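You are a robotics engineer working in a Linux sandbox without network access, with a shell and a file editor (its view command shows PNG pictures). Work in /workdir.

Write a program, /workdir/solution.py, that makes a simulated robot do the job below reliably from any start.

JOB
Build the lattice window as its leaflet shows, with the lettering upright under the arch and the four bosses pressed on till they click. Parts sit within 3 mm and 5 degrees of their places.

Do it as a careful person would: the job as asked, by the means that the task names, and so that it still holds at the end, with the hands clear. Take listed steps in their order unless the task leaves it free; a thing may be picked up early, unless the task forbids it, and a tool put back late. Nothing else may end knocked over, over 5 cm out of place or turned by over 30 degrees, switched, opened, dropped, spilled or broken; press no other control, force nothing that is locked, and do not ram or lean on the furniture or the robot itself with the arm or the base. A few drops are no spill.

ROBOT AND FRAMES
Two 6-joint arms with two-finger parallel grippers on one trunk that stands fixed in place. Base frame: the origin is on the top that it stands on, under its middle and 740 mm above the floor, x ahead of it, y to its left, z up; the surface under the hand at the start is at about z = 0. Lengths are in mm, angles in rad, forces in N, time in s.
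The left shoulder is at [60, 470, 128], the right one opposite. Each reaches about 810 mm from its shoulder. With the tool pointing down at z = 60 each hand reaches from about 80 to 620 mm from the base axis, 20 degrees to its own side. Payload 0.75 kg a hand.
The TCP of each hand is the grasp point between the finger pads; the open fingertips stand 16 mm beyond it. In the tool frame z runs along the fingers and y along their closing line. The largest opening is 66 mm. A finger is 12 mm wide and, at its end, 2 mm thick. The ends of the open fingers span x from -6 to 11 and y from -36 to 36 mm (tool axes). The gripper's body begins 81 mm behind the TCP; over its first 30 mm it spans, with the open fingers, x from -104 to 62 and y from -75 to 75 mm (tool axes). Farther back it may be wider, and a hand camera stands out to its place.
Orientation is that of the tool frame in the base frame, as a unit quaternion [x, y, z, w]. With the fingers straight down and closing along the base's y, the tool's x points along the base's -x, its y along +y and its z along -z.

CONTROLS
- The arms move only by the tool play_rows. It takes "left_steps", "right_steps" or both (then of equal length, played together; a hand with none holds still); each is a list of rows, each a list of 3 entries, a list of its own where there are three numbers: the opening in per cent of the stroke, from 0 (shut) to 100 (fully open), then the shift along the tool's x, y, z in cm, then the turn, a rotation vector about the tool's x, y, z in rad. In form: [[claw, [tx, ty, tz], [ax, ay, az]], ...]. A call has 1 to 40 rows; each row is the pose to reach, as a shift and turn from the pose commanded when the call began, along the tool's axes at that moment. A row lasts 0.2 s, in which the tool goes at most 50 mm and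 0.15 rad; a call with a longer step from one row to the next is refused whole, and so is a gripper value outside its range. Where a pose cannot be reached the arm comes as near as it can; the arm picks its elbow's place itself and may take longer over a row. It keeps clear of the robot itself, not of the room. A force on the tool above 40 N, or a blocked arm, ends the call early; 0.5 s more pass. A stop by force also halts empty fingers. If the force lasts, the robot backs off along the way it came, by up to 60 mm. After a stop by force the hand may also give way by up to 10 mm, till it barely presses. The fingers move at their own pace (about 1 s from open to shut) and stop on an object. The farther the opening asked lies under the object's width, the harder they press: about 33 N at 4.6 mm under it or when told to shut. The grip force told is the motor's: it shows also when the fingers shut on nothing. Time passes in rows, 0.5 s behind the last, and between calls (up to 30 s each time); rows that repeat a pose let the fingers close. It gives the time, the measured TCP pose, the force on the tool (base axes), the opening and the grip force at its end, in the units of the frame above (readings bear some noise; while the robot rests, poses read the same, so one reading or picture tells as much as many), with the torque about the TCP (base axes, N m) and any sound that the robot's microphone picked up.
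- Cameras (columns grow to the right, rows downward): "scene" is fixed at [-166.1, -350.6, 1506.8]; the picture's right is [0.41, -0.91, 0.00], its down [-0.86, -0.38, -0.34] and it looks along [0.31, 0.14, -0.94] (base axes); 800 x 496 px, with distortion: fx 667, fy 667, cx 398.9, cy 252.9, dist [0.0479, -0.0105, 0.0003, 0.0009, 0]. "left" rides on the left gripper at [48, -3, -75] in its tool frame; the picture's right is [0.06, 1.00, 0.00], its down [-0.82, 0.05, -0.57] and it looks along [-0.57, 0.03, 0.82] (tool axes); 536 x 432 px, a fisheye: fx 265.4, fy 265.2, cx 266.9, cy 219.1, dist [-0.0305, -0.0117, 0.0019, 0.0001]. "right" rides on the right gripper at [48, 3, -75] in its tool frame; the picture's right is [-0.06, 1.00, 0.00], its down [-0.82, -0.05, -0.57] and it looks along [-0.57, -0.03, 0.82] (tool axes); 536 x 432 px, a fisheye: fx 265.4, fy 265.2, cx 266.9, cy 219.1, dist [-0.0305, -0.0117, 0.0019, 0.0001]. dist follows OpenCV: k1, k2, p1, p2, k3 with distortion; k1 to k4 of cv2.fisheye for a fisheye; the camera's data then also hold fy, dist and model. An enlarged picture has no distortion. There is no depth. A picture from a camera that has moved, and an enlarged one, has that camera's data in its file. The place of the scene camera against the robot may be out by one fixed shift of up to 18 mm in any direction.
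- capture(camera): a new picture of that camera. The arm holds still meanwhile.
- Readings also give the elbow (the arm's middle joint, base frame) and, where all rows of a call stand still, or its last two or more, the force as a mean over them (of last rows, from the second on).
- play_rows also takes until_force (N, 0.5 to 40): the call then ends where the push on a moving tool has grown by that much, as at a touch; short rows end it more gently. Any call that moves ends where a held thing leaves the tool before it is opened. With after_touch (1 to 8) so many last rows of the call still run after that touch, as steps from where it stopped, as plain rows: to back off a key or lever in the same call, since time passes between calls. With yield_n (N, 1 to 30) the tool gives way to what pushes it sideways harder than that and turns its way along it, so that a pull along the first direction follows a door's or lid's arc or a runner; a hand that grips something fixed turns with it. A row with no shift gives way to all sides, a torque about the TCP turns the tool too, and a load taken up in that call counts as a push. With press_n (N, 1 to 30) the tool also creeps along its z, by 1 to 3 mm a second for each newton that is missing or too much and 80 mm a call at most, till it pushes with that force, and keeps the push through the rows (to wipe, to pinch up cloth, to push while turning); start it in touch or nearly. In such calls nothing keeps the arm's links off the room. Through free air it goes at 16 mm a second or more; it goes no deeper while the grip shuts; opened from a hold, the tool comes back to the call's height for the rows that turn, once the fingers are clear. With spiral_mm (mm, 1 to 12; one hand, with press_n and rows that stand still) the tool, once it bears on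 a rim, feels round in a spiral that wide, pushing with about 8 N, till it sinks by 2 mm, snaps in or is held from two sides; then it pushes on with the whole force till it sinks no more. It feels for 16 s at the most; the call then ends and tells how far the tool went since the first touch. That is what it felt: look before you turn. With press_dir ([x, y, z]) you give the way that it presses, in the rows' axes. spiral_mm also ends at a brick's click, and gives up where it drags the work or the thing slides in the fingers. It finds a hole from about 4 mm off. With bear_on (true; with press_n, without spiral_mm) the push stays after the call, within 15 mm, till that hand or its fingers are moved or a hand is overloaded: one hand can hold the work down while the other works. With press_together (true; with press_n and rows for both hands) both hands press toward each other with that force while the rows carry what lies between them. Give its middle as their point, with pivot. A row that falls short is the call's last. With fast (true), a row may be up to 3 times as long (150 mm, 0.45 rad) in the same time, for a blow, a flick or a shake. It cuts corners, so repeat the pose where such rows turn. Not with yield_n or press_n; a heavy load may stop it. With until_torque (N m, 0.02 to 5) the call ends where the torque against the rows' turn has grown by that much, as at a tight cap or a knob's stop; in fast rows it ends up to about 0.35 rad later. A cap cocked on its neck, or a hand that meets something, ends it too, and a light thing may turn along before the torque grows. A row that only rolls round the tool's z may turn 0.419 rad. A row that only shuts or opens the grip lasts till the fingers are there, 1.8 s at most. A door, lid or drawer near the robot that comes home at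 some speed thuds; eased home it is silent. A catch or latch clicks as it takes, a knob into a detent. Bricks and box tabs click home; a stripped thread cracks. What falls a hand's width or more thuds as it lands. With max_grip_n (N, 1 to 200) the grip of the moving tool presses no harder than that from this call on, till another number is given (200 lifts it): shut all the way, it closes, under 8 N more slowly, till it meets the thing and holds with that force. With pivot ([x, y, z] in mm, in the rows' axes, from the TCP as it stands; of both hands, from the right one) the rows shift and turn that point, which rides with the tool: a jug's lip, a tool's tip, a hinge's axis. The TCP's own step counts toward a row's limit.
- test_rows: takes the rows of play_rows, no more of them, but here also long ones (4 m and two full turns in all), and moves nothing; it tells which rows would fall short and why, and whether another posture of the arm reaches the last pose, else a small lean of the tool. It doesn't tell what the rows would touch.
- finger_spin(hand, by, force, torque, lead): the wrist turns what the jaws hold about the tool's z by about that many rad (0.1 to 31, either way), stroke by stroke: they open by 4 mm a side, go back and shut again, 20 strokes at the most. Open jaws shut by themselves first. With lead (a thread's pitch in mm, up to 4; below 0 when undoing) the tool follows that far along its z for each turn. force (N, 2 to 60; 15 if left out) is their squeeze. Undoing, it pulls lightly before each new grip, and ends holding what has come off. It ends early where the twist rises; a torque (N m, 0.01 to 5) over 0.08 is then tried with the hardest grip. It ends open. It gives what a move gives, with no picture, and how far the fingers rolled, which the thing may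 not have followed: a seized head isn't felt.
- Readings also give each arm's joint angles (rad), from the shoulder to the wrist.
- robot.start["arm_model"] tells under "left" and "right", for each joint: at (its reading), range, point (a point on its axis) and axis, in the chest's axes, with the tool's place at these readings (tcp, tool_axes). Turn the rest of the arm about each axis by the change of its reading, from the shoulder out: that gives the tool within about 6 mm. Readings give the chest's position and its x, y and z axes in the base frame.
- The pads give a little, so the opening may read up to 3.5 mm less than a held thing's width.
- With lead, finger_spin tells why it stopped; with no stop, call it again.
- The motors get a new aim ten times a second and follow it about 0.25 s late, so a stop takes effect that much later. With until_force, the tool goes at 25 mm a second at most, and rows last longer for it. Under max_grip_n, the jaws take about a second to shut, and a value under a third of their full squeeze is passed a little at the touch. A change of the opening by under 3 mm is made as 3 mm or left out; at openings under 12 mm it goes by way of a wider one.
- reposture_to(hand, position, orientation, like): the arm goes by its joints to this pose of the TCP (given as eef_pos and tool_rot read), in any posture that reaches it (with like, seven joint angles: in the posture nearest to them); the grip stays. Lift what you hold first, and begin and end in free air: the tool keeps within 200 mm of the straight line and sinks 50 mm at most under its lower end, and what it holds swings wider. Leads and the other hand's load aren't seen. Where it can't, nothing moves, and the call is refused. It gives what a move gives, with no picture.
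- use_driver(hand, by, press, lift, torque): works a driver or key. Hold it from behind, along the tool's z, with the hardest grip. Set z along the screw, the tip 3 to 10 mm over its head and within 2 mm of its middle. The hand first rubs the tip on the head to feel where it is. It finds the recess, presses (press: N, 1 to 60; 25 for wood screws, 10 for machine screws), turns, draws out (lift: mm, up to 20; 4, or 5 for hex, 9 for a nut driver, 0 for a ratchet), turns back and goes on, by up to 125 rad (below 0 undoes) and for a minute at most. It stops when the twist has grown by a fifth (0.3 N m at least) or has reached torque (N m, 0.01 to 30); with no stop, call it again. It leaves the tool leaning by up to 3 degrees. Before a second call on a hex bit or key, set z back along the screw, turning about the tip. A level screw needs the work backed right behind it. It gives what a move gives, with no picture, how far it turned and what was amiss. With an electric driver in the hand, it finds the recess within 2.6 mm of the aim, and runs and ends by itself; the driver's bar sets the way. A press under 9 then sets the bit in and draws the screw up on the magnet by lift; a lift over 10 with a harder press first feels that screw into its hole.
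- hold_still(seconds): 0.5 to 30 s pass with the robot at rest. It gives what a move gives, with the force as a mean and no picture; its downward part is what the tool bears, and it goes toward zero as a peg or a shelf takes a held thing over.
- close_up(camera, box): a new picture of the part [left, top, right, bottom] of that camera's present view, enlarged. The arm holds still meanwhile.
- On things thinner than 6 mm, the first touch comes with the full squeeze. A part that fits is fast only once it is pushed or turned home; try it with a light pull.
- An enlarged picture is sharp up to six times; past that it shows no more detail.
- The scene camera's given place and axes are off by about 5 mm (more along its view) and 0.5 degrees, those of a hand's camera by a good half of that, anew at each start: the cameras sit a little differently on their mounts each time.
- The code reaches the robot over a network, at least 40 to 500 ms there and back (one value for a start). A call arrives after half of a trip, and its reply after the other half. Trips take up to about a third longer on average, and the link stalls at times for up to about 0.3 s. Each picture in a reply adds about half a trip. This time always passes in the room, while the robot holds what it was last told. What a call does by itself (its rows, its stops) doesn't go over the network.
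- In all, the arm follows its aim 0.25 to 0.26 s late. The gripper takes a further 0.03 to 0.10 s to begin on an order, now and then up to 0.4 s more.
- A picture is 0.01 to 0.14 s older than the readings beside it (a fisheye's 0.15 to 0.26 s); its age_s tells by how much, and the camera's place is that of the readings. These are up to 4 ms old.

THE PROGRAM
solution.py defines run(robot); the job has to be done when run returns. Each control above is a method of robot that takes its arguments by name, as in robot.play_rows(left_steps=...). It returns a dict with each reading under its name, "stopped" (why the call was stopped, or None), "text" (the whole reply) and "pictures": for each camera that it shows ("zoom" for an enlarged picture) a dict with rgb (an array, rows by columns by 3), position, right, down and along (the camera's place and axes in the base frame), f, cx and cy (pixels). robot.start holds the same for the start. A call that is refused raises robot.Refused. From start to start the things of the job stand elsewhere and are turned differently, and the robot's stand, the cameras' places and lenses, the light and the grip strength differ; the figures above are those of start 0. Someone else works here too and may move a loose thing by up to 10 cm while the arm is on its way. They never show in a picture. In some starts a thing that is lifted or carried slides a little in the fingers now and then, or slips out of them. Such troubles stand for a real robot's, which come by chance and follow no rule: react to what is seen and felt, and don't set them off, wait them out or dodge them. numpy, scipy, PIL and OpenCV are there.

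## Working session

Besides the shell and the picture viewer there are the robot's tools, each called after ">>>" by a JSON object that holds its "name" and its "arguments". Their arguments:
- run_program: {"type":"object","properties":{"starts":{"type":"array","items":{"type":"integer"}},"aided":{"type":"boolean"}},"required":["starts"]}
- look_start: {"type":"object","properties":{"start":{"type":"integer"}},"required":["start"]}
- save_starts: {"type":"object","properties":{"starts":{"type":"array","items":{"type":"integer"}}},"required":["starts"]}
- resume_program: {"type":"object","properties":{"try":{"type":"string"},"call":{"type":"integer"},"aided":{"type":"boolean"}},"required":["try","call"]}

Start 0 reads:
time: 0.0
left_eef_pos: [394.7, 469.7, 204.0]
left_tool_rot: [-0.001, 1.0, 0.001, -0.005]
left_contact_force: [0.0, 0.0, 0.5]
left_torque: [0.05, 0.04, 0.0]
left_gripper_width: 66.0
left_gripper_force: 0.0
left_joint angles: [0.002, -0.07, 0.0, 1.733, -0.002, 1.491, 0.002]
left_elbow: [97.8, 469.8, 431.0]
right_eef_pos: [306.7, -334.8, 338.9]
right_tool_rot: [0.0, 1.0, -0.003, -0.004]
right_contact_force: [0.5, -0.7, 0.4]
right_torque: [0.01, -0.03, 0.02]
right_gripper_width: 66.0
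right_gripper_force: 0.1
right_joint angles: [0.501, -0.188, 0.0, 1.403, 0.0, 1.939, 0.501]
right_elbow: [61.8, -469.1, 434.1]
chest position: [-0.0, 0.2, 127.8]
chest axes: [[1.0, 0.0004, 0.0], [-0.0004, 1.0, 0.0], [0.0, 0.0, 1.0]]
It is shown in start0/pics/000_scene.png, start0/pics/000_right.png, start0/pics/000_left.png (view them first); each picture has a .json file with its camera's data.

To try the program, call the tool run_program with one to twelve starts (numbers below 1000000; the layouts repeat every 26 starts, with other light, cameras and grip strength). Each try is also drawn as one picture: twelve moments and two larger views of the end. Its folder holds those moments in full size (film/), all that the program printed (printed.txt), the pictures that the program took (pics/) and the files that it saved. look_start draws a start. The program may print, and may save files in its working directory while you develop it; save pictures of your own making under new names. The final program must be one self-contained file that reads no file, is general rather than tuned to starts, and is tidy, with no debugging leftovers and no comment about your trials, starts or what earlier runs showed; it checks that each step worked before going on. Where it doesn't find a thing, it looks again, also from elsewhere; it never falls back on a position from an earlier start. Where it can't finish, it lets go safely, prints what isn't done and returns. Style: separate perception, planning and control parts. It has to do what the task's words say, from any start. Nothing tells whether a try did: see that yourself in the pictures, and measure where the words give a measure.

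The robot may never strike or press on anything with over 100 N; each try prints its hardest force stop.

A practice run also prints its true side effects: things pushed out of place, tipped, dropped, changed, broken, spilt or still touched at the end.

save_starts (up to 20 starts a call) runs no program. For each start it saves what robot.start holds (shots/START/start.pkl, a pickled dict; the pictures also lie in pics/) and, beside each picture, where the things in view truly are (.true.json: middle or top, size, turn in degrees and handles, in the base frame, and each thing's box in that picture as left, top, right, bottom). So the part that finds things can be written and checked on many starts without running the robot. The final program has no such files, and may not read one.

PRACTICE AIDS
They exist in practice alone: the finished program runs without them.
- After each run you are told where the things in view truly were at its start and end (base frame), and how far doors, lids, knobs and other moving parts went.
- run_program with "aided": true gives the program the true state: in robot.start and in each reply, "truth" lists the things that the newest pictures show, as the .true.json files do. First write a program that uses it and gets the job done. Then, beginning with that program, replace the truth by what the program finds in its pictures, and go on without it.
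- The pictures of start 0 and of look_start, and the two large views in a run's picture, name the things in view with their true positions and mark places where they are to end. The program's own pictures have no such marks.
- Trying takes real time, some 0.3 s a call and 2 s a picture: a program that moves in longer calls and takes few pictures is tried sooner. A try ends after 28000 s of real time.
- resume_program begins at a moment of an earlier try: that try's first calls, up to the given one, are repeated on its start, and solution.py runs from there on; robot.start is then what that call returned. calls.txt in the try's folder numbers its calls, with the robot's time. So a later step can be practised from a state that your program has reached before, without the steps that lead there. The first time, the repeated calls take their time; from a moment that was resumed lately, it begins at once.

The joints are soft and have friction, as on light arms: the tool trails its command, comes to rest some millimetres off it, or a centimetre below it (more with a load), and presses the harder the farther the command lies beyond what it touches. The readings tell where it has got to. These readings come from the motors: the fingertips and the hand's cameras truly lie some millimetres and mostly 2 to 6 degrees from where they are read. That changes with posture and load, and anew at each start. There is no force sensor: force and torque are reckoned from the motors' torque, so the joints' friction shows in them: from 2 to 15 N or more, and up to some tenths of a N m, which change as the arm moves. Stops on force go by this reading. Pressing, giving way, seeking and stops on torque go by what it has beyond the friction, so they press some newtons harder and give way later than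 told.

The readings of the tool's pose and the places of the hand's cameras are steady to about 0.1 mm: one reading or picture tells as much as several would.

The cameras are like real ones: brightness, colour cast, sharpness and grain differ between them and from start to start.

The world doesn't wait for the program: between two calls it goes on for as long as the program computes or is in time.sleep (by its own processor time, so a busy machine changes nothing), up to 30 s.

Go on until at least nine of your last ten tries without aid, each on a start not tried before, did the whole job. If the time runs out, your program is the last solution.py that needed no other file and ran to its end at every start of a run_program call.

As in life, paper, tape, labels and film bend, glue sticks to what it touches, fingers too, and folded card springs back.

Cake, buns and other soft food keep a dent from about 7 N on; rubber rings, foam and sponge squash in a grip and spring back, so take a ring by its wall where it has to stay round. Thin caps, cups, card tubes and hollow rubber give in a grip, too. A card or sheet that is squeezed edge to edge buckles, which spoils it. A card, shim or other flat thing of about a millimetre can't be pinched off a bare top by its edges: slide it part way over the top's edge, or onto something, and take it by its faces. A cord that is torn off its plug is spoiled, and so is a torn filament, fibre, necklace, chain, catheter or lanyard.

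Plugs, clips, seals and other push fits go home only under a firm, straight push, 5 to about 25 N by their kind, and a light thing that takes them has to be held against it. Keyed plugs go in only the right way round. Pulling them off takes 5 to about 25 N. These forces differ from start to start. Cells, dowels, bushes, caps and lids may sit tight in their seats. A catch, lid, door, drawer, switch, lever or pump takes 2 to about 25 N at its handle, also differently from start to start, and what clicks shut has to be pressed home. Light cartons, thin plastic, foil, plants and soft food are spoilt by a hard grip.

```bash
cd /workdir && ls -laR . | head -50 && for f in start0/pics/*.json; do echo $f; cat $f; echo; done; nproc; free -g; python3 -V
```

```text
.:
total 16
drwxr-xr-x  4 agent agent 4096 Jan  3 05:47 .
drwxr-xr-x 22 root  root  4096 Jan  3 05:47 ..
drwxr-xr-x  2 agent agent 4096 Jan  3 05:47 pics
drwxr-xr-x  3 agent agent 4096 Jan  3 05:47 start0

./pics:
total 8
drwxr-xr-x 2 agent agent 4096 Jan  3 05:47 .
drwxr-xr-x 4 agent agent 4096 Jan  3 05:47 ..

./start0:
total 12
drwxr-xr-x 3 agent agent 4096 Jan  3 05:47 .
drwxr-xr-x 4 agent agent 4096 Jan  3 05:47 ..
drwxr-xr-x 2 agent agent 4096 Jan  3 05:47 pics

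./start0/pics:
total 1184
drwxr-xr-x 2 agent agent   4096 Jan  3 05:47 .
drwxr-xr-x 3 agent agent   4096 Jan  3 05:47 ..
-rw-r--r-- 1 agent agent    269 Jan  1  1970 000_left.json
-rw-r--r-- 1 agent agent 259943 Jan  1  1970 000_left.png
-rw-r--r-- 1 agent agent    275 Jan  1  1970 000_right.json
-rw-r--r-- 1 agent agent 364873 Jan  1  1970 000_right.png
-rw-r--r-- 1 agent agent    276 Jan  1  1970 000_scene.json
-rw-r--r-- 1 agent agent 559305 Jan  1  1970 000_scene.png
start0/pics/000_left.json
{"position": [349.3, 466.0, 279.2], "right": [-0.0605, 0.9981, 0.0024], "down": [0.823, 0.0484, 0.566], "along": [0.5648, 0.0362, -0.8244], "f": 265.4, "cx": 266.9, "cy": 219.1, "fy": 265.2, "dist": [-0.0305, -0.0117, 0.0019, 0.0001], "model": "fisheye", "age_s": 0.19}
start0/pics/000_right.json
{"position": [259.2, -332.5, 414.7], "right": [0.0602, 0.9982, -0.0069], "down": [0.8222, -0.0456, 0.5674], "along": [0.5661, -0.0398, -0.8234], "f": 265.4, "cx": 266.9, "cy": 219.1, "fy": 265.2, "dist": [-0.0305, -0.0117, 0.0019, 0.0001], "model": "fisheye", "age_s": 0.226}
start0/pics/000_scene.json
{"position": [-166.1, -350.6, 1506.8], "right": [0.4078, -0.9131, 0.0], "down": [-0.8602, -0.3842, -0.3354], "along": [0.3063, 0.1368, -0.9421], "f": 667.0, "cx": 398.9, "cy": 252.9, "fy": 667.0, "dist": [0.0479, -0.0105, 0.0003, 0.0009, 0], "model": "radial", "age_s": 0.085}
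2
               total        used        free      shared  buff/cache   available
Mem:               3           0           3           0           0           3
Swap:              0           0           0
Python 3.13.15
```

View /workdir/start0/pics/000_scene.png

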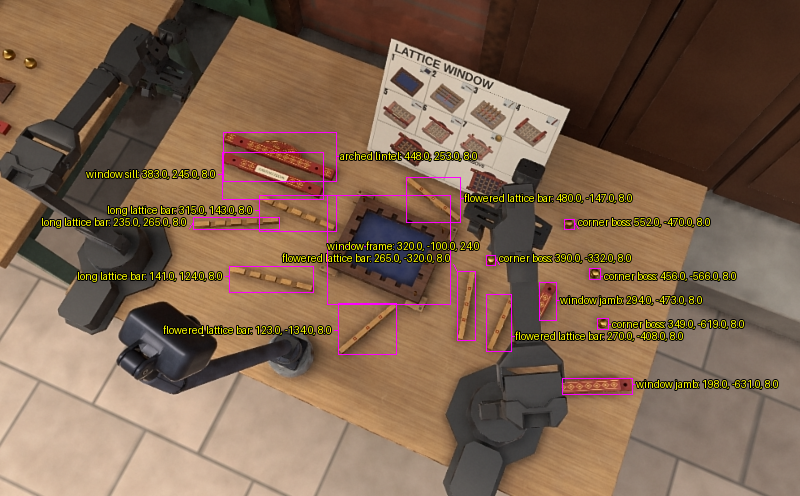

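View /workdir/start0/pics/000_right.png

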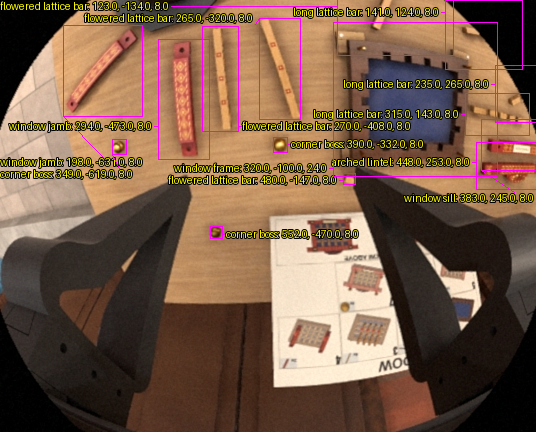

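View /workdir/start0/pics/000_left.png

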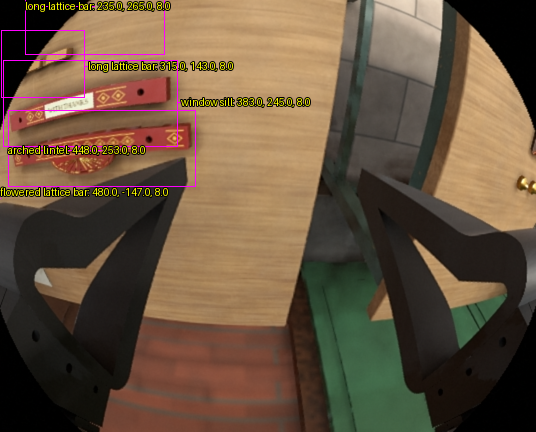

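>>> {"name": "save_starts", "arguments": {"starts": [0,1,2,3,4,5,6,7,8,9,10,11,12]}}

```text
shots/0: start.pkl, pics/000_scene.true.json, pics/000_right.true.json, pics/000_left.true.json
shots/1: start.pkl, pics/000_scene.true.json, pics/000_right.true.json, pics/000_left.true.json
shots/2: start.pkl, pics/000_scene.true.json, pics/000_right.true.json, pics/000_left.true.json
shots/3: start.pkl, pics/000_scene.true.json, pics/000_right.true.json, pics/000_left.true.json
shots/4: start.pkl, pics/000_scene.true.json, pics/000_right.true.json, pics/000_left.true.json
shots/5: start.pkl, pics/000_scene.true.json, pics/000_right.true.json, pics/000_left.true.json
shots/6: start.pkl, pics/000_scene.true.json, pics/000_right.true.json, pics/000_left.true.json
shots/7: start.pkl, pics/000_scene.true.json, pics/000_right.true.json, pics/000_left.true.json
shots/8: start.pkl, pics/000_scene.true.json, pics/000_right.true.json, pics/000_left.true.json
shots/9: start.pkl, pics/000_scene.true.json, pics/000_right.true.json, pics/000_left.true.json
shots/10: start.pkl, pics/000_scene.true.json, pics/000_right.true.json, pics/000_left.true.json
shots/11: start.pkl, pics/000_scene.true.json, pics/000_right.true.json, pics/000_left.true.json
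shots/12: start.pkl, pics/000_scene.true.json, pics/000_right.true.json, pics/000_left.true.json
```

>>> {"name": "look_start", "arguments": {"start": 1}}

```text
time: 0.0
left_eef_pos: [329.2, 131.1, 213.6]
left_tool_rot: [0.001, 1.0, 0.005, -0.004]
left_contact_force: [-0.4, 0.7, 0.3]
left_torque: [-0.04, -0.03, 0.03]
left_gripper_width: 66.0
left_gripper_force: 0.0
left_joint angles: [0.899, 0.264, 0.0, 1.269, 0.0, 1.623, 0.897]
left_elbow: [144.1, 364.0, 402.1]
right_eef_pos: [357.8, -217.0, 213.9]
right_tool_rot: [0.0, 1.0, -0.004, -0.004]
right_contact_force: [-0.5, 0.3, -0.5]
right_torque: [0.04, -0.08, 0.05]
right_gripper_width: 66.0
right_gripper_force: 0.0
right_joint angles: [0.705, 0.115, 0.0, 1.475, 0.0, 1.566, 0.703]
right_elbow: [131.0, -408.8, 419.0]
chest position: [0.2, -0.1, 128.0]
chest axes: [[1.0, 0.0, 0.0], [0.0, 1.0, 0.0], [0.0, 0.0, 1.0]]
pictures: runs/002_start1/pics/000_scene.png, runs/002_start1/pics/000_right.png, runs/002_start1/pics/000_left.png
```

```bash
cd /workdir && ls shots/0/pics runs/002_start1 runs/002_start1/pics && cat shots/0/pics/000_scene.true.json && python3 -c "
import pickle
s=pickle.load(open('shots/0/start.pkl','rb'))
for k,v in s.items():
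    if k=='pictures':
        for c,p in v.items(): print(c,{a:(b if a!='rgb' else b.shape) for a,b in p.items()})
    else: print(k,v)
"; pip list 2>/dev/null
```

```text
runs/002_start1:
pics

runs/002_start1/pics:
000_left.json
000_left.png
000_right.json
000_right.png
000_scene.json
000_scene.png

shots/0/pics:
000_left.json
000_left.png
000_left.true.json
000_right.json
000_right.png
000_right.true.json
000_scene.json
000_scene.png
000_scene.true.json
{"time_s": 0.0, "things": [{"name": "long lattice bar", "centre": [141.0, 124.0, 8.0], "size": [202.0, 12.0, 16.0], "yaw": 99.0, "tilt": 0, "foot_top_z": [0.0, 16.0], "box": [229, 266, 313, 292]}, {"name": "long lattice bar", "centre": [235.0, 265.0, 8.0], "size": [202.0, 12.0, 16.0], "yaw": -63.0, "tilt": 0, "foot_top_z": [0.0, 16.0], "box": [193, 217, 279, 229]}, {"name": "long lattice bar", "centre": [315.0, 143.0, 8.0], "size": [202.0, 12.0, 16.0], "yaw": 90.0, "tilt": 0, "foot_top_z": [0.0, 16.0], "box": [259, 195, 336, 231]}, {"name": "flowered lattice bar", "centre": [265.0, -320.0, 8.0], "size": [164.0, 12.0, 16.0], "yaw": 12.0, "tilt": 0, "foot_top_z": [0.0, 16.0], "box": [457, 271, 475, 340]}, {"name": "flowered lattice bar", "centre": [123.0, -134.0, 8.0], "size": [164.0, 12.0, 16.0], "yaw": 155.0, "tilt": 0, "foot_top_z": [0.0, 16.0], "box": [338, 303, 396, 354]}, {"name": "flowered lattice bar", "centre": [480.0, -147.0, 8.0], "size": [164.0, 12.0, 16.0], "yaw": -107.0, "tilt": 0, "foot_top_z": [0.0, 16.0], "box": [406, 177, 460, 222]}, {"name": "flowered lattice bar", "centre": [270.0, -408.0, 8.0], "size": [164.0, 12.0, 16.0], "yaw": -2.0, "tilt": 0, "foot_top_z": [0.0, 16.0], "box": [486, 294, 511, 351]}, {"name": "window jamb", "centre": [294.0, -473.0, 8.0], "size": [194.0, 26.0, 16.0], "yaw": -6.0,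 "tilt": 0, "foot_top_z": [0.0, 16.0], "box": [539, 282, 556, 320]}, {"name": "window jamb", "centre": [198.0, -631.0, 8.0], "size": [194.0, 26.0, 16.0], "yaw": -63.0, "tilt": 0, "foot_top_z": [0.0, 16.0], "box": [562, 378, 632, 394]}, {"name": "window sill", "centre": [383.0, 245.0, 8.0], "size": [264.0, 26.0, 16.0], "yaw": 92.0, "tilt": 0, "foot_top_z": [0.0, 16.0], "box": [222, 152, 323, 199]}, {"name": "arched lintel", "centre": [448.0, 253.0, 8.0], "size": [296.0, 50.0, 16.0], "yaw": -88.0, "tilt": 0, "foot_top_z": [0.0, 16.0], "box": [223, 132, 336, 181]}, {"name": "corner boss", "centre": [552.0, -470.0, 8.0], "size": [23.0, 23.0, 16.0], "yaw": 141.0, "tilt": 0, "foot_top_z": [0.0, 16.0], "box": [564, 219, 574, 229]}, {"name": "corner boss", "centre": [349.0, -619.0, 8.0], "size": [23.0, 23.0, 16.0], "yaw": -49.0, "tilt": 0, "foot_top_z": [0.0, 16.0], "box": [597, 318, 608, 329]}, {"name": "corner boss", "centre": [390.0, -332.0, 8.0], "size": [23.0, 23.0, 16.0], "yaw": -71.0, "tilt": 0, "foot_top_z": [0.0, 16.0], "box": [486, 255, 495, 265]}, {"name": "corner boss", "centre": [456.0, -566.0, 8.0], "size": [23.0, 23.0, 16.0], "yaw": -36.0, "tilt": 0, "foot_top_z": [0.0, 16.0], "box": [589, 268, 600, 279]}, {"name": "window frame", "centre": [320.0, -100.0, 24.0], "size": [234.0, 196.0, 47.0], "yaw": -90.0, "tilt": 0, "foot_top_z": [0.0, 47.0], "box": [327, 195, 450, 304]}]}stopped None
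text time: 0.0
left_eef_pos: [394.7, 469.7, 204.0]
left_tool_rot: [-0.001, 1.0, 0.001, -0.005]
left_contact_force: [0.0, 0.0, 0.5]
left_torque: [0.05, 0.04, 0.0]
left_gripper_width: 66.0
left_gripper_force: 0.0
left_joint angles: [0.002, -0.07, 0.0, 1.733, -0.002, 1.491, 0.002]
left_elbow: [97.8, 469.8, 431.0]
right_eef_pos: [306.7, -334.8, 338.9]
right_tool_rot: [0.0, 1.0, -0.003, -0.004]
right_contact_force: [0.5, -0.7, 0.4]
right_torque: [0.01, -0.03, 0.02]
right_gripper_width: 66.0
right_gripper_force: 0.1
right_joint angles: [0.501, -0.188, 0.0, 1.403, 0.0, 1.939, 0.501]
right_elbow: [61.8, -469.1, 434.1]
chest position: [-0.0, 0.2, 127.8]
chest axes: [[1.0, 0.0004, 0.0], [-0.0004, 1.0, 0.0], [0.0, 0.0, 1.0]]
time 0.0
left_eef_pos [394.7, 469.7, 204.0]
left_tool_rot [-0.001, 1.0, 0.001, -0.005]
left_contact_force [0.0, 0.0, 0.5]
left_torque [0.05, 0.04, 0.0]
left_gripper_width 66.0
left_gripper_force 0.0
left_joint angles [0.002, -0.07, 0.0, 1.733, -0.002, 1.491, 0.002]
left_elbow [97.8, 469.8, 431.0]
right_eef_pos [306.7, -334.8, 338.9]
right_tool_rot [0.0, 1.0, -0.003, -0.004]
right_contact_force [0.5, -0.7, 0.4]
right_torque [0.01, -0.03, 0.02]
right_gripper_width 66.0
right_gripper_force 0.1
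right_joint angles [0.501, -0.188, 0.0, 1.403, 0.0, 1.939, 0.501]
right_elbow [61.8, -469.1, 434.1]
chest position [-0.0, 0.2, 127.8]
chest axes [[1.0, 0.0004, 0.0], [-0.0004, 1.0, 0.0], [0.0, 0.0, 1.0]]
scene {'position': array([-166.1, -350.6, 1506.8]), 'right': array([ 0.4078, -0.9131,  0.    ]), 'down': array([-0.8602, -0.3842, -0.3354]), 'along': array([ 0.3063,  0.1368, -0.9421]), 'f': 667.0, 'cx': 398.9, 'cy': 252.9, 'fy': 667.0, 'dist': array([ 0.0479, -0.0105,  0.0003,  0.0009,  0.    ]), 'model': 'radial', 'age_s': 0.085, 'rgb': (496, 800, 3)}
right {'position': array([ 259.2, -332.5,  414.7]), 'right': array([ 0.0602,  0.9982, -0.0069]), 'down': array([ 0.8222, -0.0456,  0.5674]), 'along': array([ 0.5661, -0.0398, -0.8234]), 'f': 265.4, 'cx': 266.9, 'cy': 219.1, 'fy': 265.2, 'dist': array([-0.0305, -0.0117,  0.0019,  0.0001]), 'model': 'fisheye', 'age_s': 0.226, 'rgb': (432, 536, 3)}
left {'position': array([349.3, 466. , 279.2]), 'right': array([-0.0605,  0.9981,  0.0024]), 'down': array([0.823 , 0.0484, 0.566 ]), 'along': array([ 0.5648,  0.0362, -0.8244]), 'f': 265.4, 'cx': 266.9, 'cy': 219.1, 'fy': 265.2, 'dist': array([-0.0305, -0.0117,  0.0019,  0.0001]), 'model': 'fisheye', 'age_s': 0.19, 'rgb': (432, 536, 3)}
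arm_model {'left': {'at': [0.00209, -0.06929, 0.0, 1.73259, -0.00192, 1.49016, 0.00227], 'range': [[-3.05433, 3.05433], [-1.81514, 1.22173], [0.0, 0.0], [0.03491, 3.10669], [-3.05433, 3.05433], [-1.8326, 2.19911], [-3.05433, 3.05433]], 'point': [[60.0, 470.0, -48.0], [60.0, 470.0, 0.0], [60.0, 470.0, 0.0], [98.7, 469.9, 303.4], [297.8, 469.5, 285.0], [397.4, 469.3, 275.7], [396.1, 469.5, 171.0]], 'axis': [[0.0, 0.0, -1.0], [0.0021, 1.0, 0.0], [0.0, 0.0, 0.0], [0.0021, 1.0, 0.0], [-0.9957, 0.0021, 0.0924], [0.0023, 1.0, 0.0019], [0.0119, -0.0019, 0.9999]], 'slides': [False, False, False, False, False, False, False], 'tcp': [395.1, 469.7, 76.0], 'tool_axes': [[-0.9999, -0.0008, 0.0111], [-0.0007, 1.0, 0.002], [-0.0111, 0.0019, -0.9999]]}, 'right': {'at': [0.50143, -0.1885, 0.0, 1.40359, -0.0007, 1.93854, 0.50091], 'range': [[-3.05433, 3.05433], [-1.81514, 1.22173], [0.0, 0.0], [0.03491, 3.10669], [-3.05433, 3.05433], [-1.8326, 2.19911], [-3.05433, 3.05433]], 'point': [[60.0, -470.0, -48.0], [60.0, -470.0, 0.0], [60.0, -470.0, 0.0], [62.0, -468.9, 305.9], [226.4, -378.8, 375.5], [308.6, -333.7, 410.4], [307.5, -334.4, 305.6]], 'axis': [[0.0, 0.0, 1.0], [-0.4807, 0.8769, 0.0], [0.0, 0.0, 0.0], [-0.4807, 0.8769, 0.0], [0.822, 0.4506, 0.3482], [-0.4805, 0.877, -0.0006], [-0.0103, -0.0063, -0.9999]], 'slides': [False, False, False, False, False, False, False], 'tcp': [306.6, -335.0, 210.6], 'tool_axes': [[-1.0, 0.0005, 0.0095], [0.0005, 1.0, -0.0063], [-0.0095, -0.0063, -0.9999]]}}
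```

View /workdir/runs/002_start1/pics/000_scene.png

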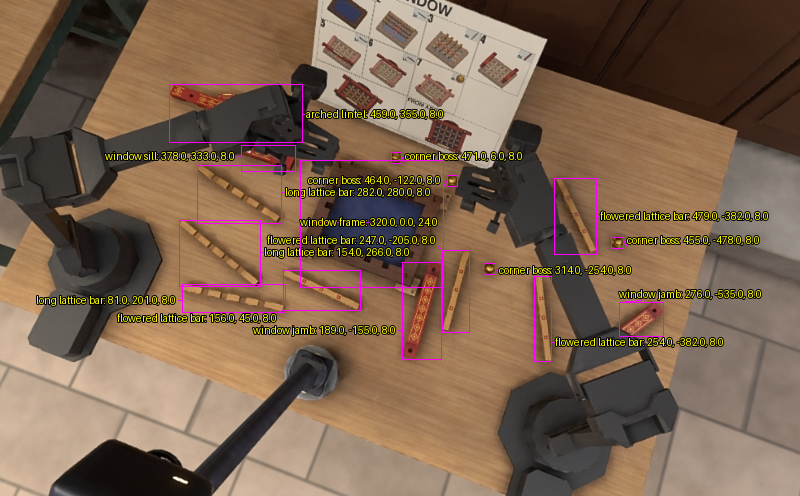

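>>> {"name": "save_starts", "arguments": {"starts": [13,14,15,16,17,18,19,20,21,22,23,24,25]}}

```text
shots/13: start.pkl, pics/000_scene.true.json, pics/000_right.true.json, pics/000_left.true.json
shots/14: start.pkl, pics/000_scene.true.json, pics/000_right.true.json, pics/000_left.true.json
shots/15: start.pkl, pics/000_scene.true.json, pics/000_right.true.json, pics/000_left.true.json
shots/16: start.pkl, pics/000_scene.true.json, pics/000_right.true.json, pics/000_left.true.json
shots/17: start.pkl, pics/000_scene.true.json, pics/000_right.true.json, pics/000_left.true.json
shots/18: start.pkl, pics/000_scene.true.json, pics/000_right.true.json, pics/000_left.true.json
shots/19: start.pkl, pics/000_scene.true.json, pics/000_right.true.json, pics/000_left.true.json
shots/20: start.pkl, pics/000_scene.true.json, pics/000_right.true.json, pics/000_left.true.json
shots/21: start.pkl, pics/000_scene.true.json, pics/000_right.true.json, pics/000_left.true.json
shots/22: start.pkl, pics/000_scene.true.json, pics/000_right.true.json, pics/000_left.true.json
shots/23: start.pkl, pics/000_scene.true.json, pics/000_right.true.json, pics/000_left.true.json
shots/24: start.pkl, pics/000_scene.true.json, pics/000_right.true.json, pics/000_left.true.json
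shots/25: start.pkl, pics/000_scene.true.json, pics/000_right.true.json, pics/000_left.true.json
```

```bash
cd /workdir && mkdir -p dev && cat > dev/sheet.py <<'E'
import pickle,numpy as np,cv2,json
ims=[]
for s in range(26):
    st=pickle.load(open(f'shots/{s}/start.pkl','rb'))
    p=st['pictures']['scene']
    im=p['rgb'][:,:,::-1].copy()
    cv2.putText(im,str(s),(10,30),0,1,(0,255,255),2)
    ims.append(im)
    t=json.load(open(f'shots/{s}/pics/000_scene.true.json'))['things']
    fr=[x for x in t if x['name']=='window frame']
    print(s,im.shape,p['position'],p['f'],len(t),fr[0]['centre'],fr[0]['yaw'],fr[0]['size'],st['left_eef_pos'],st['right_eef_pos'],st['chest position'], st['pictures']['left']['f'],st['pictures']['right']['f'])
    print('    ',sorted(set((x['name'],tuple(x['size']),x['tilt']) for x in t)))
for k in range(0,26,6):
    g=ims[k:k+6]
    while len(g)<6: g.append(np.zeros_like(ims[0]))
    cv2.imwrite(f'dev/sheet{k//6}.png',np.vstack([np.hstack(g[i:i+2]) for i in (0,2,4)]))
E
python3 dev/sheet.py; python3 -c "import cv2,scipy,numpy;print(cv2.__version__,scipy.__version__,numpy.__version__)"
```

```text
0 (496, 800, 3) [-166.1 -350.6 1506.8] 667.0 16 [320.0, -100.0, 24.0] -90.0 [234.0, 196.0, 47.0] [394.7, 469.7, 204.0] [306.7, -334.8, 338.9] [-0.0, 0.2, 127.8] 265.4 265.4
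     [('arched lintel', (296.0, 50.0, 16.0), 0), ('corner boss', (23.0, 23.0, 16.0), 0), ('flowered lattice bar', (164.0, 12.0, 16.0), 0), ('long lattice bar', (202.0, 12.0, 16.0), 0), ('window frame', (234.0, 196.0, 47.0), 0), ('window jamb', (194.0, 26.0, 16.0), 0), ('window sill', (264.0, 26.0, 16.0), 0)]
1 (496, 800, 3) [  26.7 -154.4 1174.1] 587.2 16 [320.0, 0.0, 24.0] -90.0 [234.0, 196.0, 47.0] [329.2, 131.1, 213.6] [357.8, -217.0, 213.9] [0.2, -0.1, 128.0] 265.4 265.4
     [('arched lintel', (296.0, 50.0, 16.0), 0), ('corner boss', (23.0, 23.0, 16.0), 0), ('flowered lattice bar', (164.0, 12.0, 16.0), 0), ('long lattice bar', (202.0, 12.0, 16.0), 0), ('window frame', (234.0, 196.0, 47.0), 0), ('window jamb', (194.0, 26.0, 16.0), 0), ('window sill', (264.0, 26.0, 16.0), 0)]
2 (496, 800, 3) [  39.5  324.2 1121.1] 593.6 16 [270.0, 50.0, 24.0] -90.0 [234.0, 196.0, 47.0] [356.6, 220.1, 214.1] [341.5, -94.1, 212.6] [-0.2, -0.1, 128.1] 265.4 265.4
     [('arched lintel', (296.0, 50.0, 16.0), 0), ('corner boss', (23.0, 23.0, 16.0), 0), ('flowered lattice bar', (164.0, 12.0, 16.0), 0), ('long lattice bar', (202.0, 12.0, 16.0), 0), ('window frame', (234.0, 196.0, 47.0), 0), ('window jamb', (194.0, 26.0, 16.0), 0), ('window sill', (264.0, 26.0, 16.0), 0)]
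3 (496, 800, 3) [  31.7 -427.  1137. ] 498.5 16 [320.0, -100.0, 24.0] -90.0 [234.0, 196.0, 47.0] [348.0, 66.5, 212.2] [296.7, -194.0, 295.6] [-0.0, -0.1, 128.1] 265.4 265.4
     [('arched lintel', (296.0, 50.0, 16.0), 0), ('corner boss', (23.0, 23.0, 16.0), 0), ('flowered lattice bar', (164.0, 12.0, 16.0), 0), ('long lattice bar', (202.0, 12.0, 16.0), 0), ('window frame', (234.0, 196.0, 47.0), 0), ('window jamb', (194.0, 26.0, 16.0), 0), ('window sill', (264.0, 26.0, 16.0), 0)]
4 (496, 800, 3) [  -6.1  179.4 1106.6] 477.3 16 [320.0, 0.0, 24.0] -90.0 [234.0, 196.0, 47.0] [333.2, 120.5, 213.4] [379.4, -176.4, 212.9] [-0.1, -0.0, 128.0] 265.4 265.4
     [('arched lintel', (296.0, 50.0, 16.0), 0), ('corner boss', (23.0, 23.0, 16.0), 0), ('flowered lattice bar', (164.0, 12.0, 16.0), 0), ('long lattice bar', (202.0, 12.0, 16.0), 0), ('window frame', (234.0, 196.0, 47.0), 0), ('window jamb', (194.0, 26.0, 16.0), 0), ('window sill', (264.0, 26.0, 16.0), 0)]
5 (496, 800, 3) [ -16.   195.3 1131.9] 572.0 16 [320.0, 100.0, 24.0] -90.0 [234.0, 196.0, 47.0] [320.8, 151.9, 280.7] [310.7, -170.6, 285.3] [0.2, 0.1, 128.0] 265.4 265.4
     [('arched lintel', (296.0, 50.0, 16.0), 0), ('corner boss', (23.0, 23.0, 16.0), 0), ('flowered lattice bar', (164.0, 12.0, 16.0), 0), ('long lattice bar', (202.0, 12.0, 16.0), 0), ('window frame', (234.0, 196.0, 47.0), 0), ('window jamb', (194.0, 26.0, 16.0), 0), ('window sill', (264.0, 26.0, 16.0), 0)]
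6 (496, 800, 3) [  30.7  -54.2 1172.2] 647.9 16 [320.0, 100.0, 24.0] -90.0 [234.0, 196.0, 47.0] [348.7, 231.8, 243.0] [347.8, -68.1, 211.5] [0.2, 0.0, 128.1] 265.4 265.4
     [('arched lintel', (296.0, 50.0, 16.0), 0), ('corner boss', (23.0, 23.0, 16.0), 0), ('flowered lattice bar', (164.0, 12.0, 16.0), 0), ('long lattice bar', (202.0, 12.0, 16.0), 0), ('window frame', (234.0, 196.0, 47.0), 0), ('window jamb', (194.0, 26.0, 16.0), 0), ('window sill', (264.0, 26.0, 16.0), 0)]
7 (496, 800, 3) [-128.2 -214.  1536.9] 667.0 16 [320.0, 0.0, 24.0] -90.0 [234.0, 196.0, 47.0] [338.2, 108.0, 238.5] [323.9, -142.8, 248.3] [-0.0, 0.1, 128.1] 265.4 265.4
     [('arched lintel', (296.0, 50.0, 16.0), 0), ('corner boss', (23.0, 23.0, 16.0), 0), ('flowered lattice bar', (164.0, 12.0, 16.0), 0), ('long lattice bar', (202.0, 12.0, 16.0), 0), ('window frame', (234.0, 196.0, 47.0), 0), ('window jamb', (194.0, 26.0, 16.0), 0), ('window sill', (264.0, 26.0, 16.0), 0)]
8 (496, 800, 3) [-111.1 -321.7 1124.1] 667.0 16 [320.0, -100.0, 24.0] -90.0 [234.0, 196.0, 47.0] [352.3, 38.8, 212.3] [369.9, -307.9, 234.9] [0.1, -0.1, 128.2] 265.4 265.4
     [('arched lintel', (296.0, 50.0, 16.0), 0), ('corner boss', (23.0, 23.0, 16.0), 0), ('flowered lattice bar', (164.0, 12.0, 16.0), 0), ('long lattice bar', (202.0, 12.0, 16.0), 0), ('window frame', (234.0, 196.0, 47.0), 0), ('window jamb', (194.0, 26.0, 16.0), 0), ('window sill', (264.0, 26.0, 16.0), 0)]
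9 (496, 800, 3) [ -52.9 -236.4 1509.1] 667.0 16 [320.0, 0.0, 24.0] -90.0 [234.0, 196.0, 47.0] [334.9, 117.3, 238.4] [314.5, -162.6, 236.8] [0.0, 0.0, 128.1] 265.4 265.4
     [('arched lintel', (296.0, 50.0, 16.0), 0), ('corner boss', (23.0, 23.0, 16.0), 0), ('flowered lattice bar', (164.0, 12.0, 16.0), 0), ('long lattice bar', (202.0, 12.0, 16.0), 0), ('window frame', (234.0, 196.0, 47.0), 0), ('window jamb', (194.0, 26.0, 16.0), 0), ('window sill', (264.0, 26.0, 16.0), 0)]
10 (496, 800, 3) [ -31.2  -74.4 1146.5] 531.8 16 [320.0, 0.0, 24.0] -90.0 [234.0, 196.0, 47.0] [338.8, 105.8, 255.3] [363.2, -207.9, 213.1] [0.2, -0.1, 128.1] 265.4 265.4
     [('arched lintel', (296.0, 50.0, 16.0), 0), ('corner boss', (23.0, 23.0, 16.0), 0), ('flowered lattice bar', (164.0, 12.0, 16.0), 0), ('long lattice bar', (202.0, 12.0, 16.0), 0), ('window frame', (234.0, 196.0, 47.0), 0), ('window jamb', (194.0, 26.0, 16.0), 0), ('window sill', (264.0, 26.0, 16.0), 0)]
11 (496, 800, 3) [-252.1  725.4 1232.9] 667.0 16 [320.0, 100.0, 24.0] -90.0 [234.0, 196.0, 47.0] [291.6, 201.7, 273.5] [346.7, -72.4, 211.8] [0.0, 0.1, 128.0] 265.4 265.4
     [('arched lintel', (296.0, 50.0, 16.0), 0), ('corner boss', (23.0, 23.0, 16.0), 0), ('flowered lattice bar', (164.0, 12.0, 16.0), 0), ('long lattice bar', (202.0, 12.0, 16.0), 0), ('window frame', (234.0, 196.0, 47.0), 0), ('window jamb', (194.0, 26.0, 16.0), 0), ('window sill', (264.0, 26.0, 16.0), 0)]
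12 (496, 800, 3) [ -52.2 -196.2 1136.1] 667.0 16 [320.0, -100.0, 24.0] -90.0 [234.0, 196.0, 47.0] [344.7, 84.3, 247.5] [325.6, -262.6, 240.8] [-0.1, 0.0, 128.0] 265.4 265.4
     [('arched lintel', (296.0, 50.0, 16.0), 0), ('corner boss', (23.0, 23.0, 16.0), 0), ('flowered lattice bar', (164.0, 12.0, 16.0), 0), ('long lattice bar', (202.0, 12.0, 16.0), 0), ('window frame', (234.0, 196.0, 47.0), 0), ('window jamb', (194.0, 26.0, 16.0), 0), ('window sill', (264.0, 26.0, 16.0), 0)]
13 (496, 800, 3) [-308.1 -244.4 1495. ] 667.0 16 [320.0, 0.0, 24.0] -90.0 [234.0, 196.0, 47.0] [334.7, 117.4, 213.7] [295.4, -196.4, 290.6] [0.1, -0.2, 128.0] 265.4 265.4
     [('arched lintel', (296.0, 50.0, 16.0), 0), ('corner boss', (23.0, 23.0, 16.0), 0), ('flowered lattice bar', (164.0, 12.0, 16.0), 0), ('long lattice bar', (202.0, 12.0, 16.0), 0), ('window frame', (234.0, 196.0, 47.0), 0), ('window jamb', (194.0, 26.0, 16.0), 0), ('window sill', (264.0, 26.0, 16.0), 0)]
14 (496, 800, 3) [   4.8  -86.7 1241.6] 635.6 16 [320.0, 0.0, 24.0] -90.0 [234.0, 196.0, 47.0] [334.0, 117.8, 214.2] [363.3, -207.1, 213.5] [-0.2, -0.1, 128.0] 265.4 265.4
     [('arched lintel', (296.0, 50.0, 16.0), 0), ('corner boss', (23.0, 23.0, 16.0), 0), ('flowered lattice bar', (164.0, 12.0, 16.0), 0), ('long lattice bar', (202.0, 12.0, 16.0), 0), ('window frame', (234.0, 196.0, 47.0), 0), ('window jamb', (194.0, 26.0, 16.0), 0), ('window sill', (264.0, 26.0, 16.0), 0)]
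15 (496, 800, 3) [-290.6 -913.9 1041.9] 667.0 16 [320.0, 100.0, 24.0] -90.0 [234.0, 196.0, 47.0] [359.8, 344.2, 272.8] [289.0, -19.9, 211.7] [-0.1, -0.2, 128.0] 265.4 265.4
     [('arched lintel', (296.0, 50.0, 16.0), 0), ('corner boss', (23.0, 23.0, 16.0), 0), ('flowered lattice bar', (164.0, 12.0, 16.0), 0), ('long lattice bar', (202.0, 12.0, 16.0), 0), ('window frame', (234.0, 196.0, 47.0), 0), ('window jamb', (194.0, 26.0, 16.0), 0), ('window sill', (264.0, 26.0, 16.0), 0)]
16 (496, 800, 3) [  35.9  271.3 1154.6] 518.4 16 [320.0, 0.0, 24.0] -90.0 [234.0, 196.0, 47.0] [334.2, 117.5, 212.8] [315.1, -162.6, 282.8] [-0.0, 0.1, 127.9] 265.4 265.4
     [('arched lintel', (296.0, 50.0, 16.0), 0), ('corner boss', (23.0, 23.0, 16.0), 0), ('flowered lattice bar', (164.0, 12.0, 16.0), 0), ('long lattice bar', (202.0, 12.0, 16.0), 0), ('window frame', (234.0, 196.0, 47.0), 0), ('window jamb', (194.0, 26.0, 16.0), 0), ('window sill', (264.0, 26.0, 16.0), 0)]
17 (496, 800, 3) [ -97.    66.6 1183.6] 566.1 16 [320.0, 0.0, 24.0] -90.0 [234.0, 196.0, 47.0] [336.1, 114.0, 213.3] [321.3, -150.1, 254.8] [0.2, -0.1, 128.0] 265.4 265.4
     [('arched lintel', (296.0, 50.0, 16.0), 0), ('corner boss', (23.0, 23.0, 16.0), 0), ('flowered lattice bar', (164.0, 12.0, 16.0), 0), ('long lattice bar', (202.0, 12.0, 16.0), 0), ('window frame', (234.0, 196.0, 47.0), 0), ('window jamb', (194.0, 26.0, 16.0), 0), ('window sill', (264.0, 26.0, 16.0), 0)]
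18 (496, 800, 3) [-133.2  175.5 1233.3] 614.9 16 [320.0, 100.0, 24.0] -90.0 [234.0, 196.0, 47.0] [364.0, 205.9, 212.8] [337.3, -108.6, 240.4] [-0.1, -0.0, 128.0] 265.4 265.4
     [('arched lintel', (296.0, 50.0, 16.0), 0), ('corner boss', (23.0, 23.0, 16.0), 0), ('flowered lattice bar', (164.0, 12.0, 16.0), 0), ('long lattice bar', (202.0, 12.0, 16.0), 0), ('window frame', (234.0, 196.0, 47.0), 0), ('window jamb', (194.0, 26.0, 16.0), 0), ('window sill', (264.0, 26.0, 16.0), 0)]
19 (496, 800, 3) [  59.5  -59.4 1176.1] 667.0 16 [320.0, 0.0, 24.0] -90.0 [234.0, 196.0, 47.0] [332.2, 122.9, 213.3] [290.8, -202.9, 302.3] [0.1, 0.1, 127.9] 265.4 265.4
     [('arched lintel', (296.0, 50.0, 16.0), 0), ('corner boss', (23.0, 23.0, 16.0), 0), ('flowered lattice bar', (164.0, 12.0, 16.0), 0), ('long lattice bar', (202.0, 12.0, 16.0), 0), ('window frame', (234.0, 196.0, 47.0), 0), ('window jamb', (194.0, 26.0, 16.0), 0), ('window sill', (264.0, 26.0, 16.0), 0)]
20 (496, 800, 3) [ -63.1 -161.4 1216.2] 546.7 16 [320.0, 0.0, 24.0] -90.0 [234.0, 196.0, 47.0] [346.6, 73.4, 212.1] [295.0, -196.5, 288.9] [-0.1, -0.0, 127.9] 265.4 265.4
     [('arched lintel', (296.0, 50.0, 16.0), 0), ('corner boss', (23.0, 23.0, 16.0), 0), ('flowered lattice bar', (164.0, 12.0, 16.0), 0), ('long lattice bar', (202.0, 12.0, 16.0), 0), ('window frame', (234.0, 196.0, 47.0), 0), ('window jamb', (194.0, 26.0, 16.0), 0), ('window sill', (264.0, 26.0, 16.0), 0)]
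4.12.0 1.16.1 2.3.5Traceback (most recent call last):
  File "/workdir/dev/sheet.py", line 11, in <module>
    print(s,im.shape,p['position'],p['f'],len(t),fr[0]['centre'],fr[0]['yaw'],fr[0]['size'],st['left_eef_pos'],st['right_eef_pos'],st['chest position'], st['pictures']['left']['f'],st['pictures']['right']['f'])
                                                 ~~^^^
IndexError: list index out of range
```

View /workdir/dev/sheet0.png

```text
The path /workdir/dev/sheet0.png does not exist. Please provide a valid path.
```

```bash
cd /workdir && cat > dev/sheet.py <<'E'
import pickle,numpy as np,cv2,json
ims=[]
for s in range(26):
    st=pickle.load(open(f'shots/{s}/start.pkl','rb'))
    p=st['pictures']['scene']
    im=p['rgb'][:,:,::-1].copy()
    cv2.putText(im,str(s),(10,30),0,1,(0,255,255),2)
    ims.append(im)
    t=json.load(open(f'shots/{s}/pics/000_scene.true.json'))['things']
    fr=[x for x in t if x['name']=='window frame']
    if s>20:print(s,im.shape,p['position'],p['f'],len(t),fr,st['left_eef_pos'],st['right_eef_pos'])
for k in range(0,26,6):
    g=ims[k:k+6]
    while len(g)<6: g.append(np.zeros_like(ims[0]))
    cv2.imwrite(f'dev/sheet{k//6}.jpg',np.vstack([np.hstack(g[i:i+2]) for i in (0,2,4)]))
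E
python3 dev/sheet.py
```

```text
21 (496, 800, 3) [-117.5  -50.6 1184.2] 657.8 15 [] [394.9, 469.4, 203.7] [326.2, -425.0, 339.7]
22 (496, 800, 3) [ -23.9   -4.1 1185.8] 633.5 16 [{'name': 'window frame', 'centre': [320.0, 100.0, 24.0], 'size': [234.0, 196.0, 47.0], 'yaw': -90.0, 'tilt': 0, 'foot_top_z': [0.0, 47.0], 'box': [328, 131, 472, 260]}] [329.4, 258.5, 244.1] [349.0, -61.2, 212.1]
23 (496, 800, 3) [-331.4 -728.2 1224. ] 667.0 16 [{'name': 'window frame', 'centre': [320.0, 0.0, 24.0], 'size': [234.0, 196.0, 47.0], 'yaw': -90.0, 'tilt': 0, 'foot_top_z': [0.0, 47.0], 'box': [329, 171, 435, 278]}] [299.1, 190.7, 283.6] [345.3, -76.7, 212.7]
24 (496, 800, 3) [-458.7 -675.3  525. ] 612.1 16 [{'name': 'window frame', 'centre': [270.0, 50.0, 24.0], 'size': [234.0, 196.0, 47.0], 'yaw': -90.0, 'tilt': 0, 'foot_top_z': [0.0, 47.0], 'box': [275, 233, 438, 318]}] [380.1, 175.3, 212.7] [335.1, -115.2, 213.3]
25 (496, 800, 3) [  36.5 -141.  1216.4] 658.4 16 [{'name': 'window frame', 'centre': [320.0, 50.0, 24.0], 'size': [234.0, 196.0, 47.0], 'yaw': -90.0, 'tilt': 0, 'foot_top_z': [0.0, 47.0], 'box': [280, 179, 437, 315]}] [333.5, 121.2, 213.6] [306.3, -177.6, 242.7]
```

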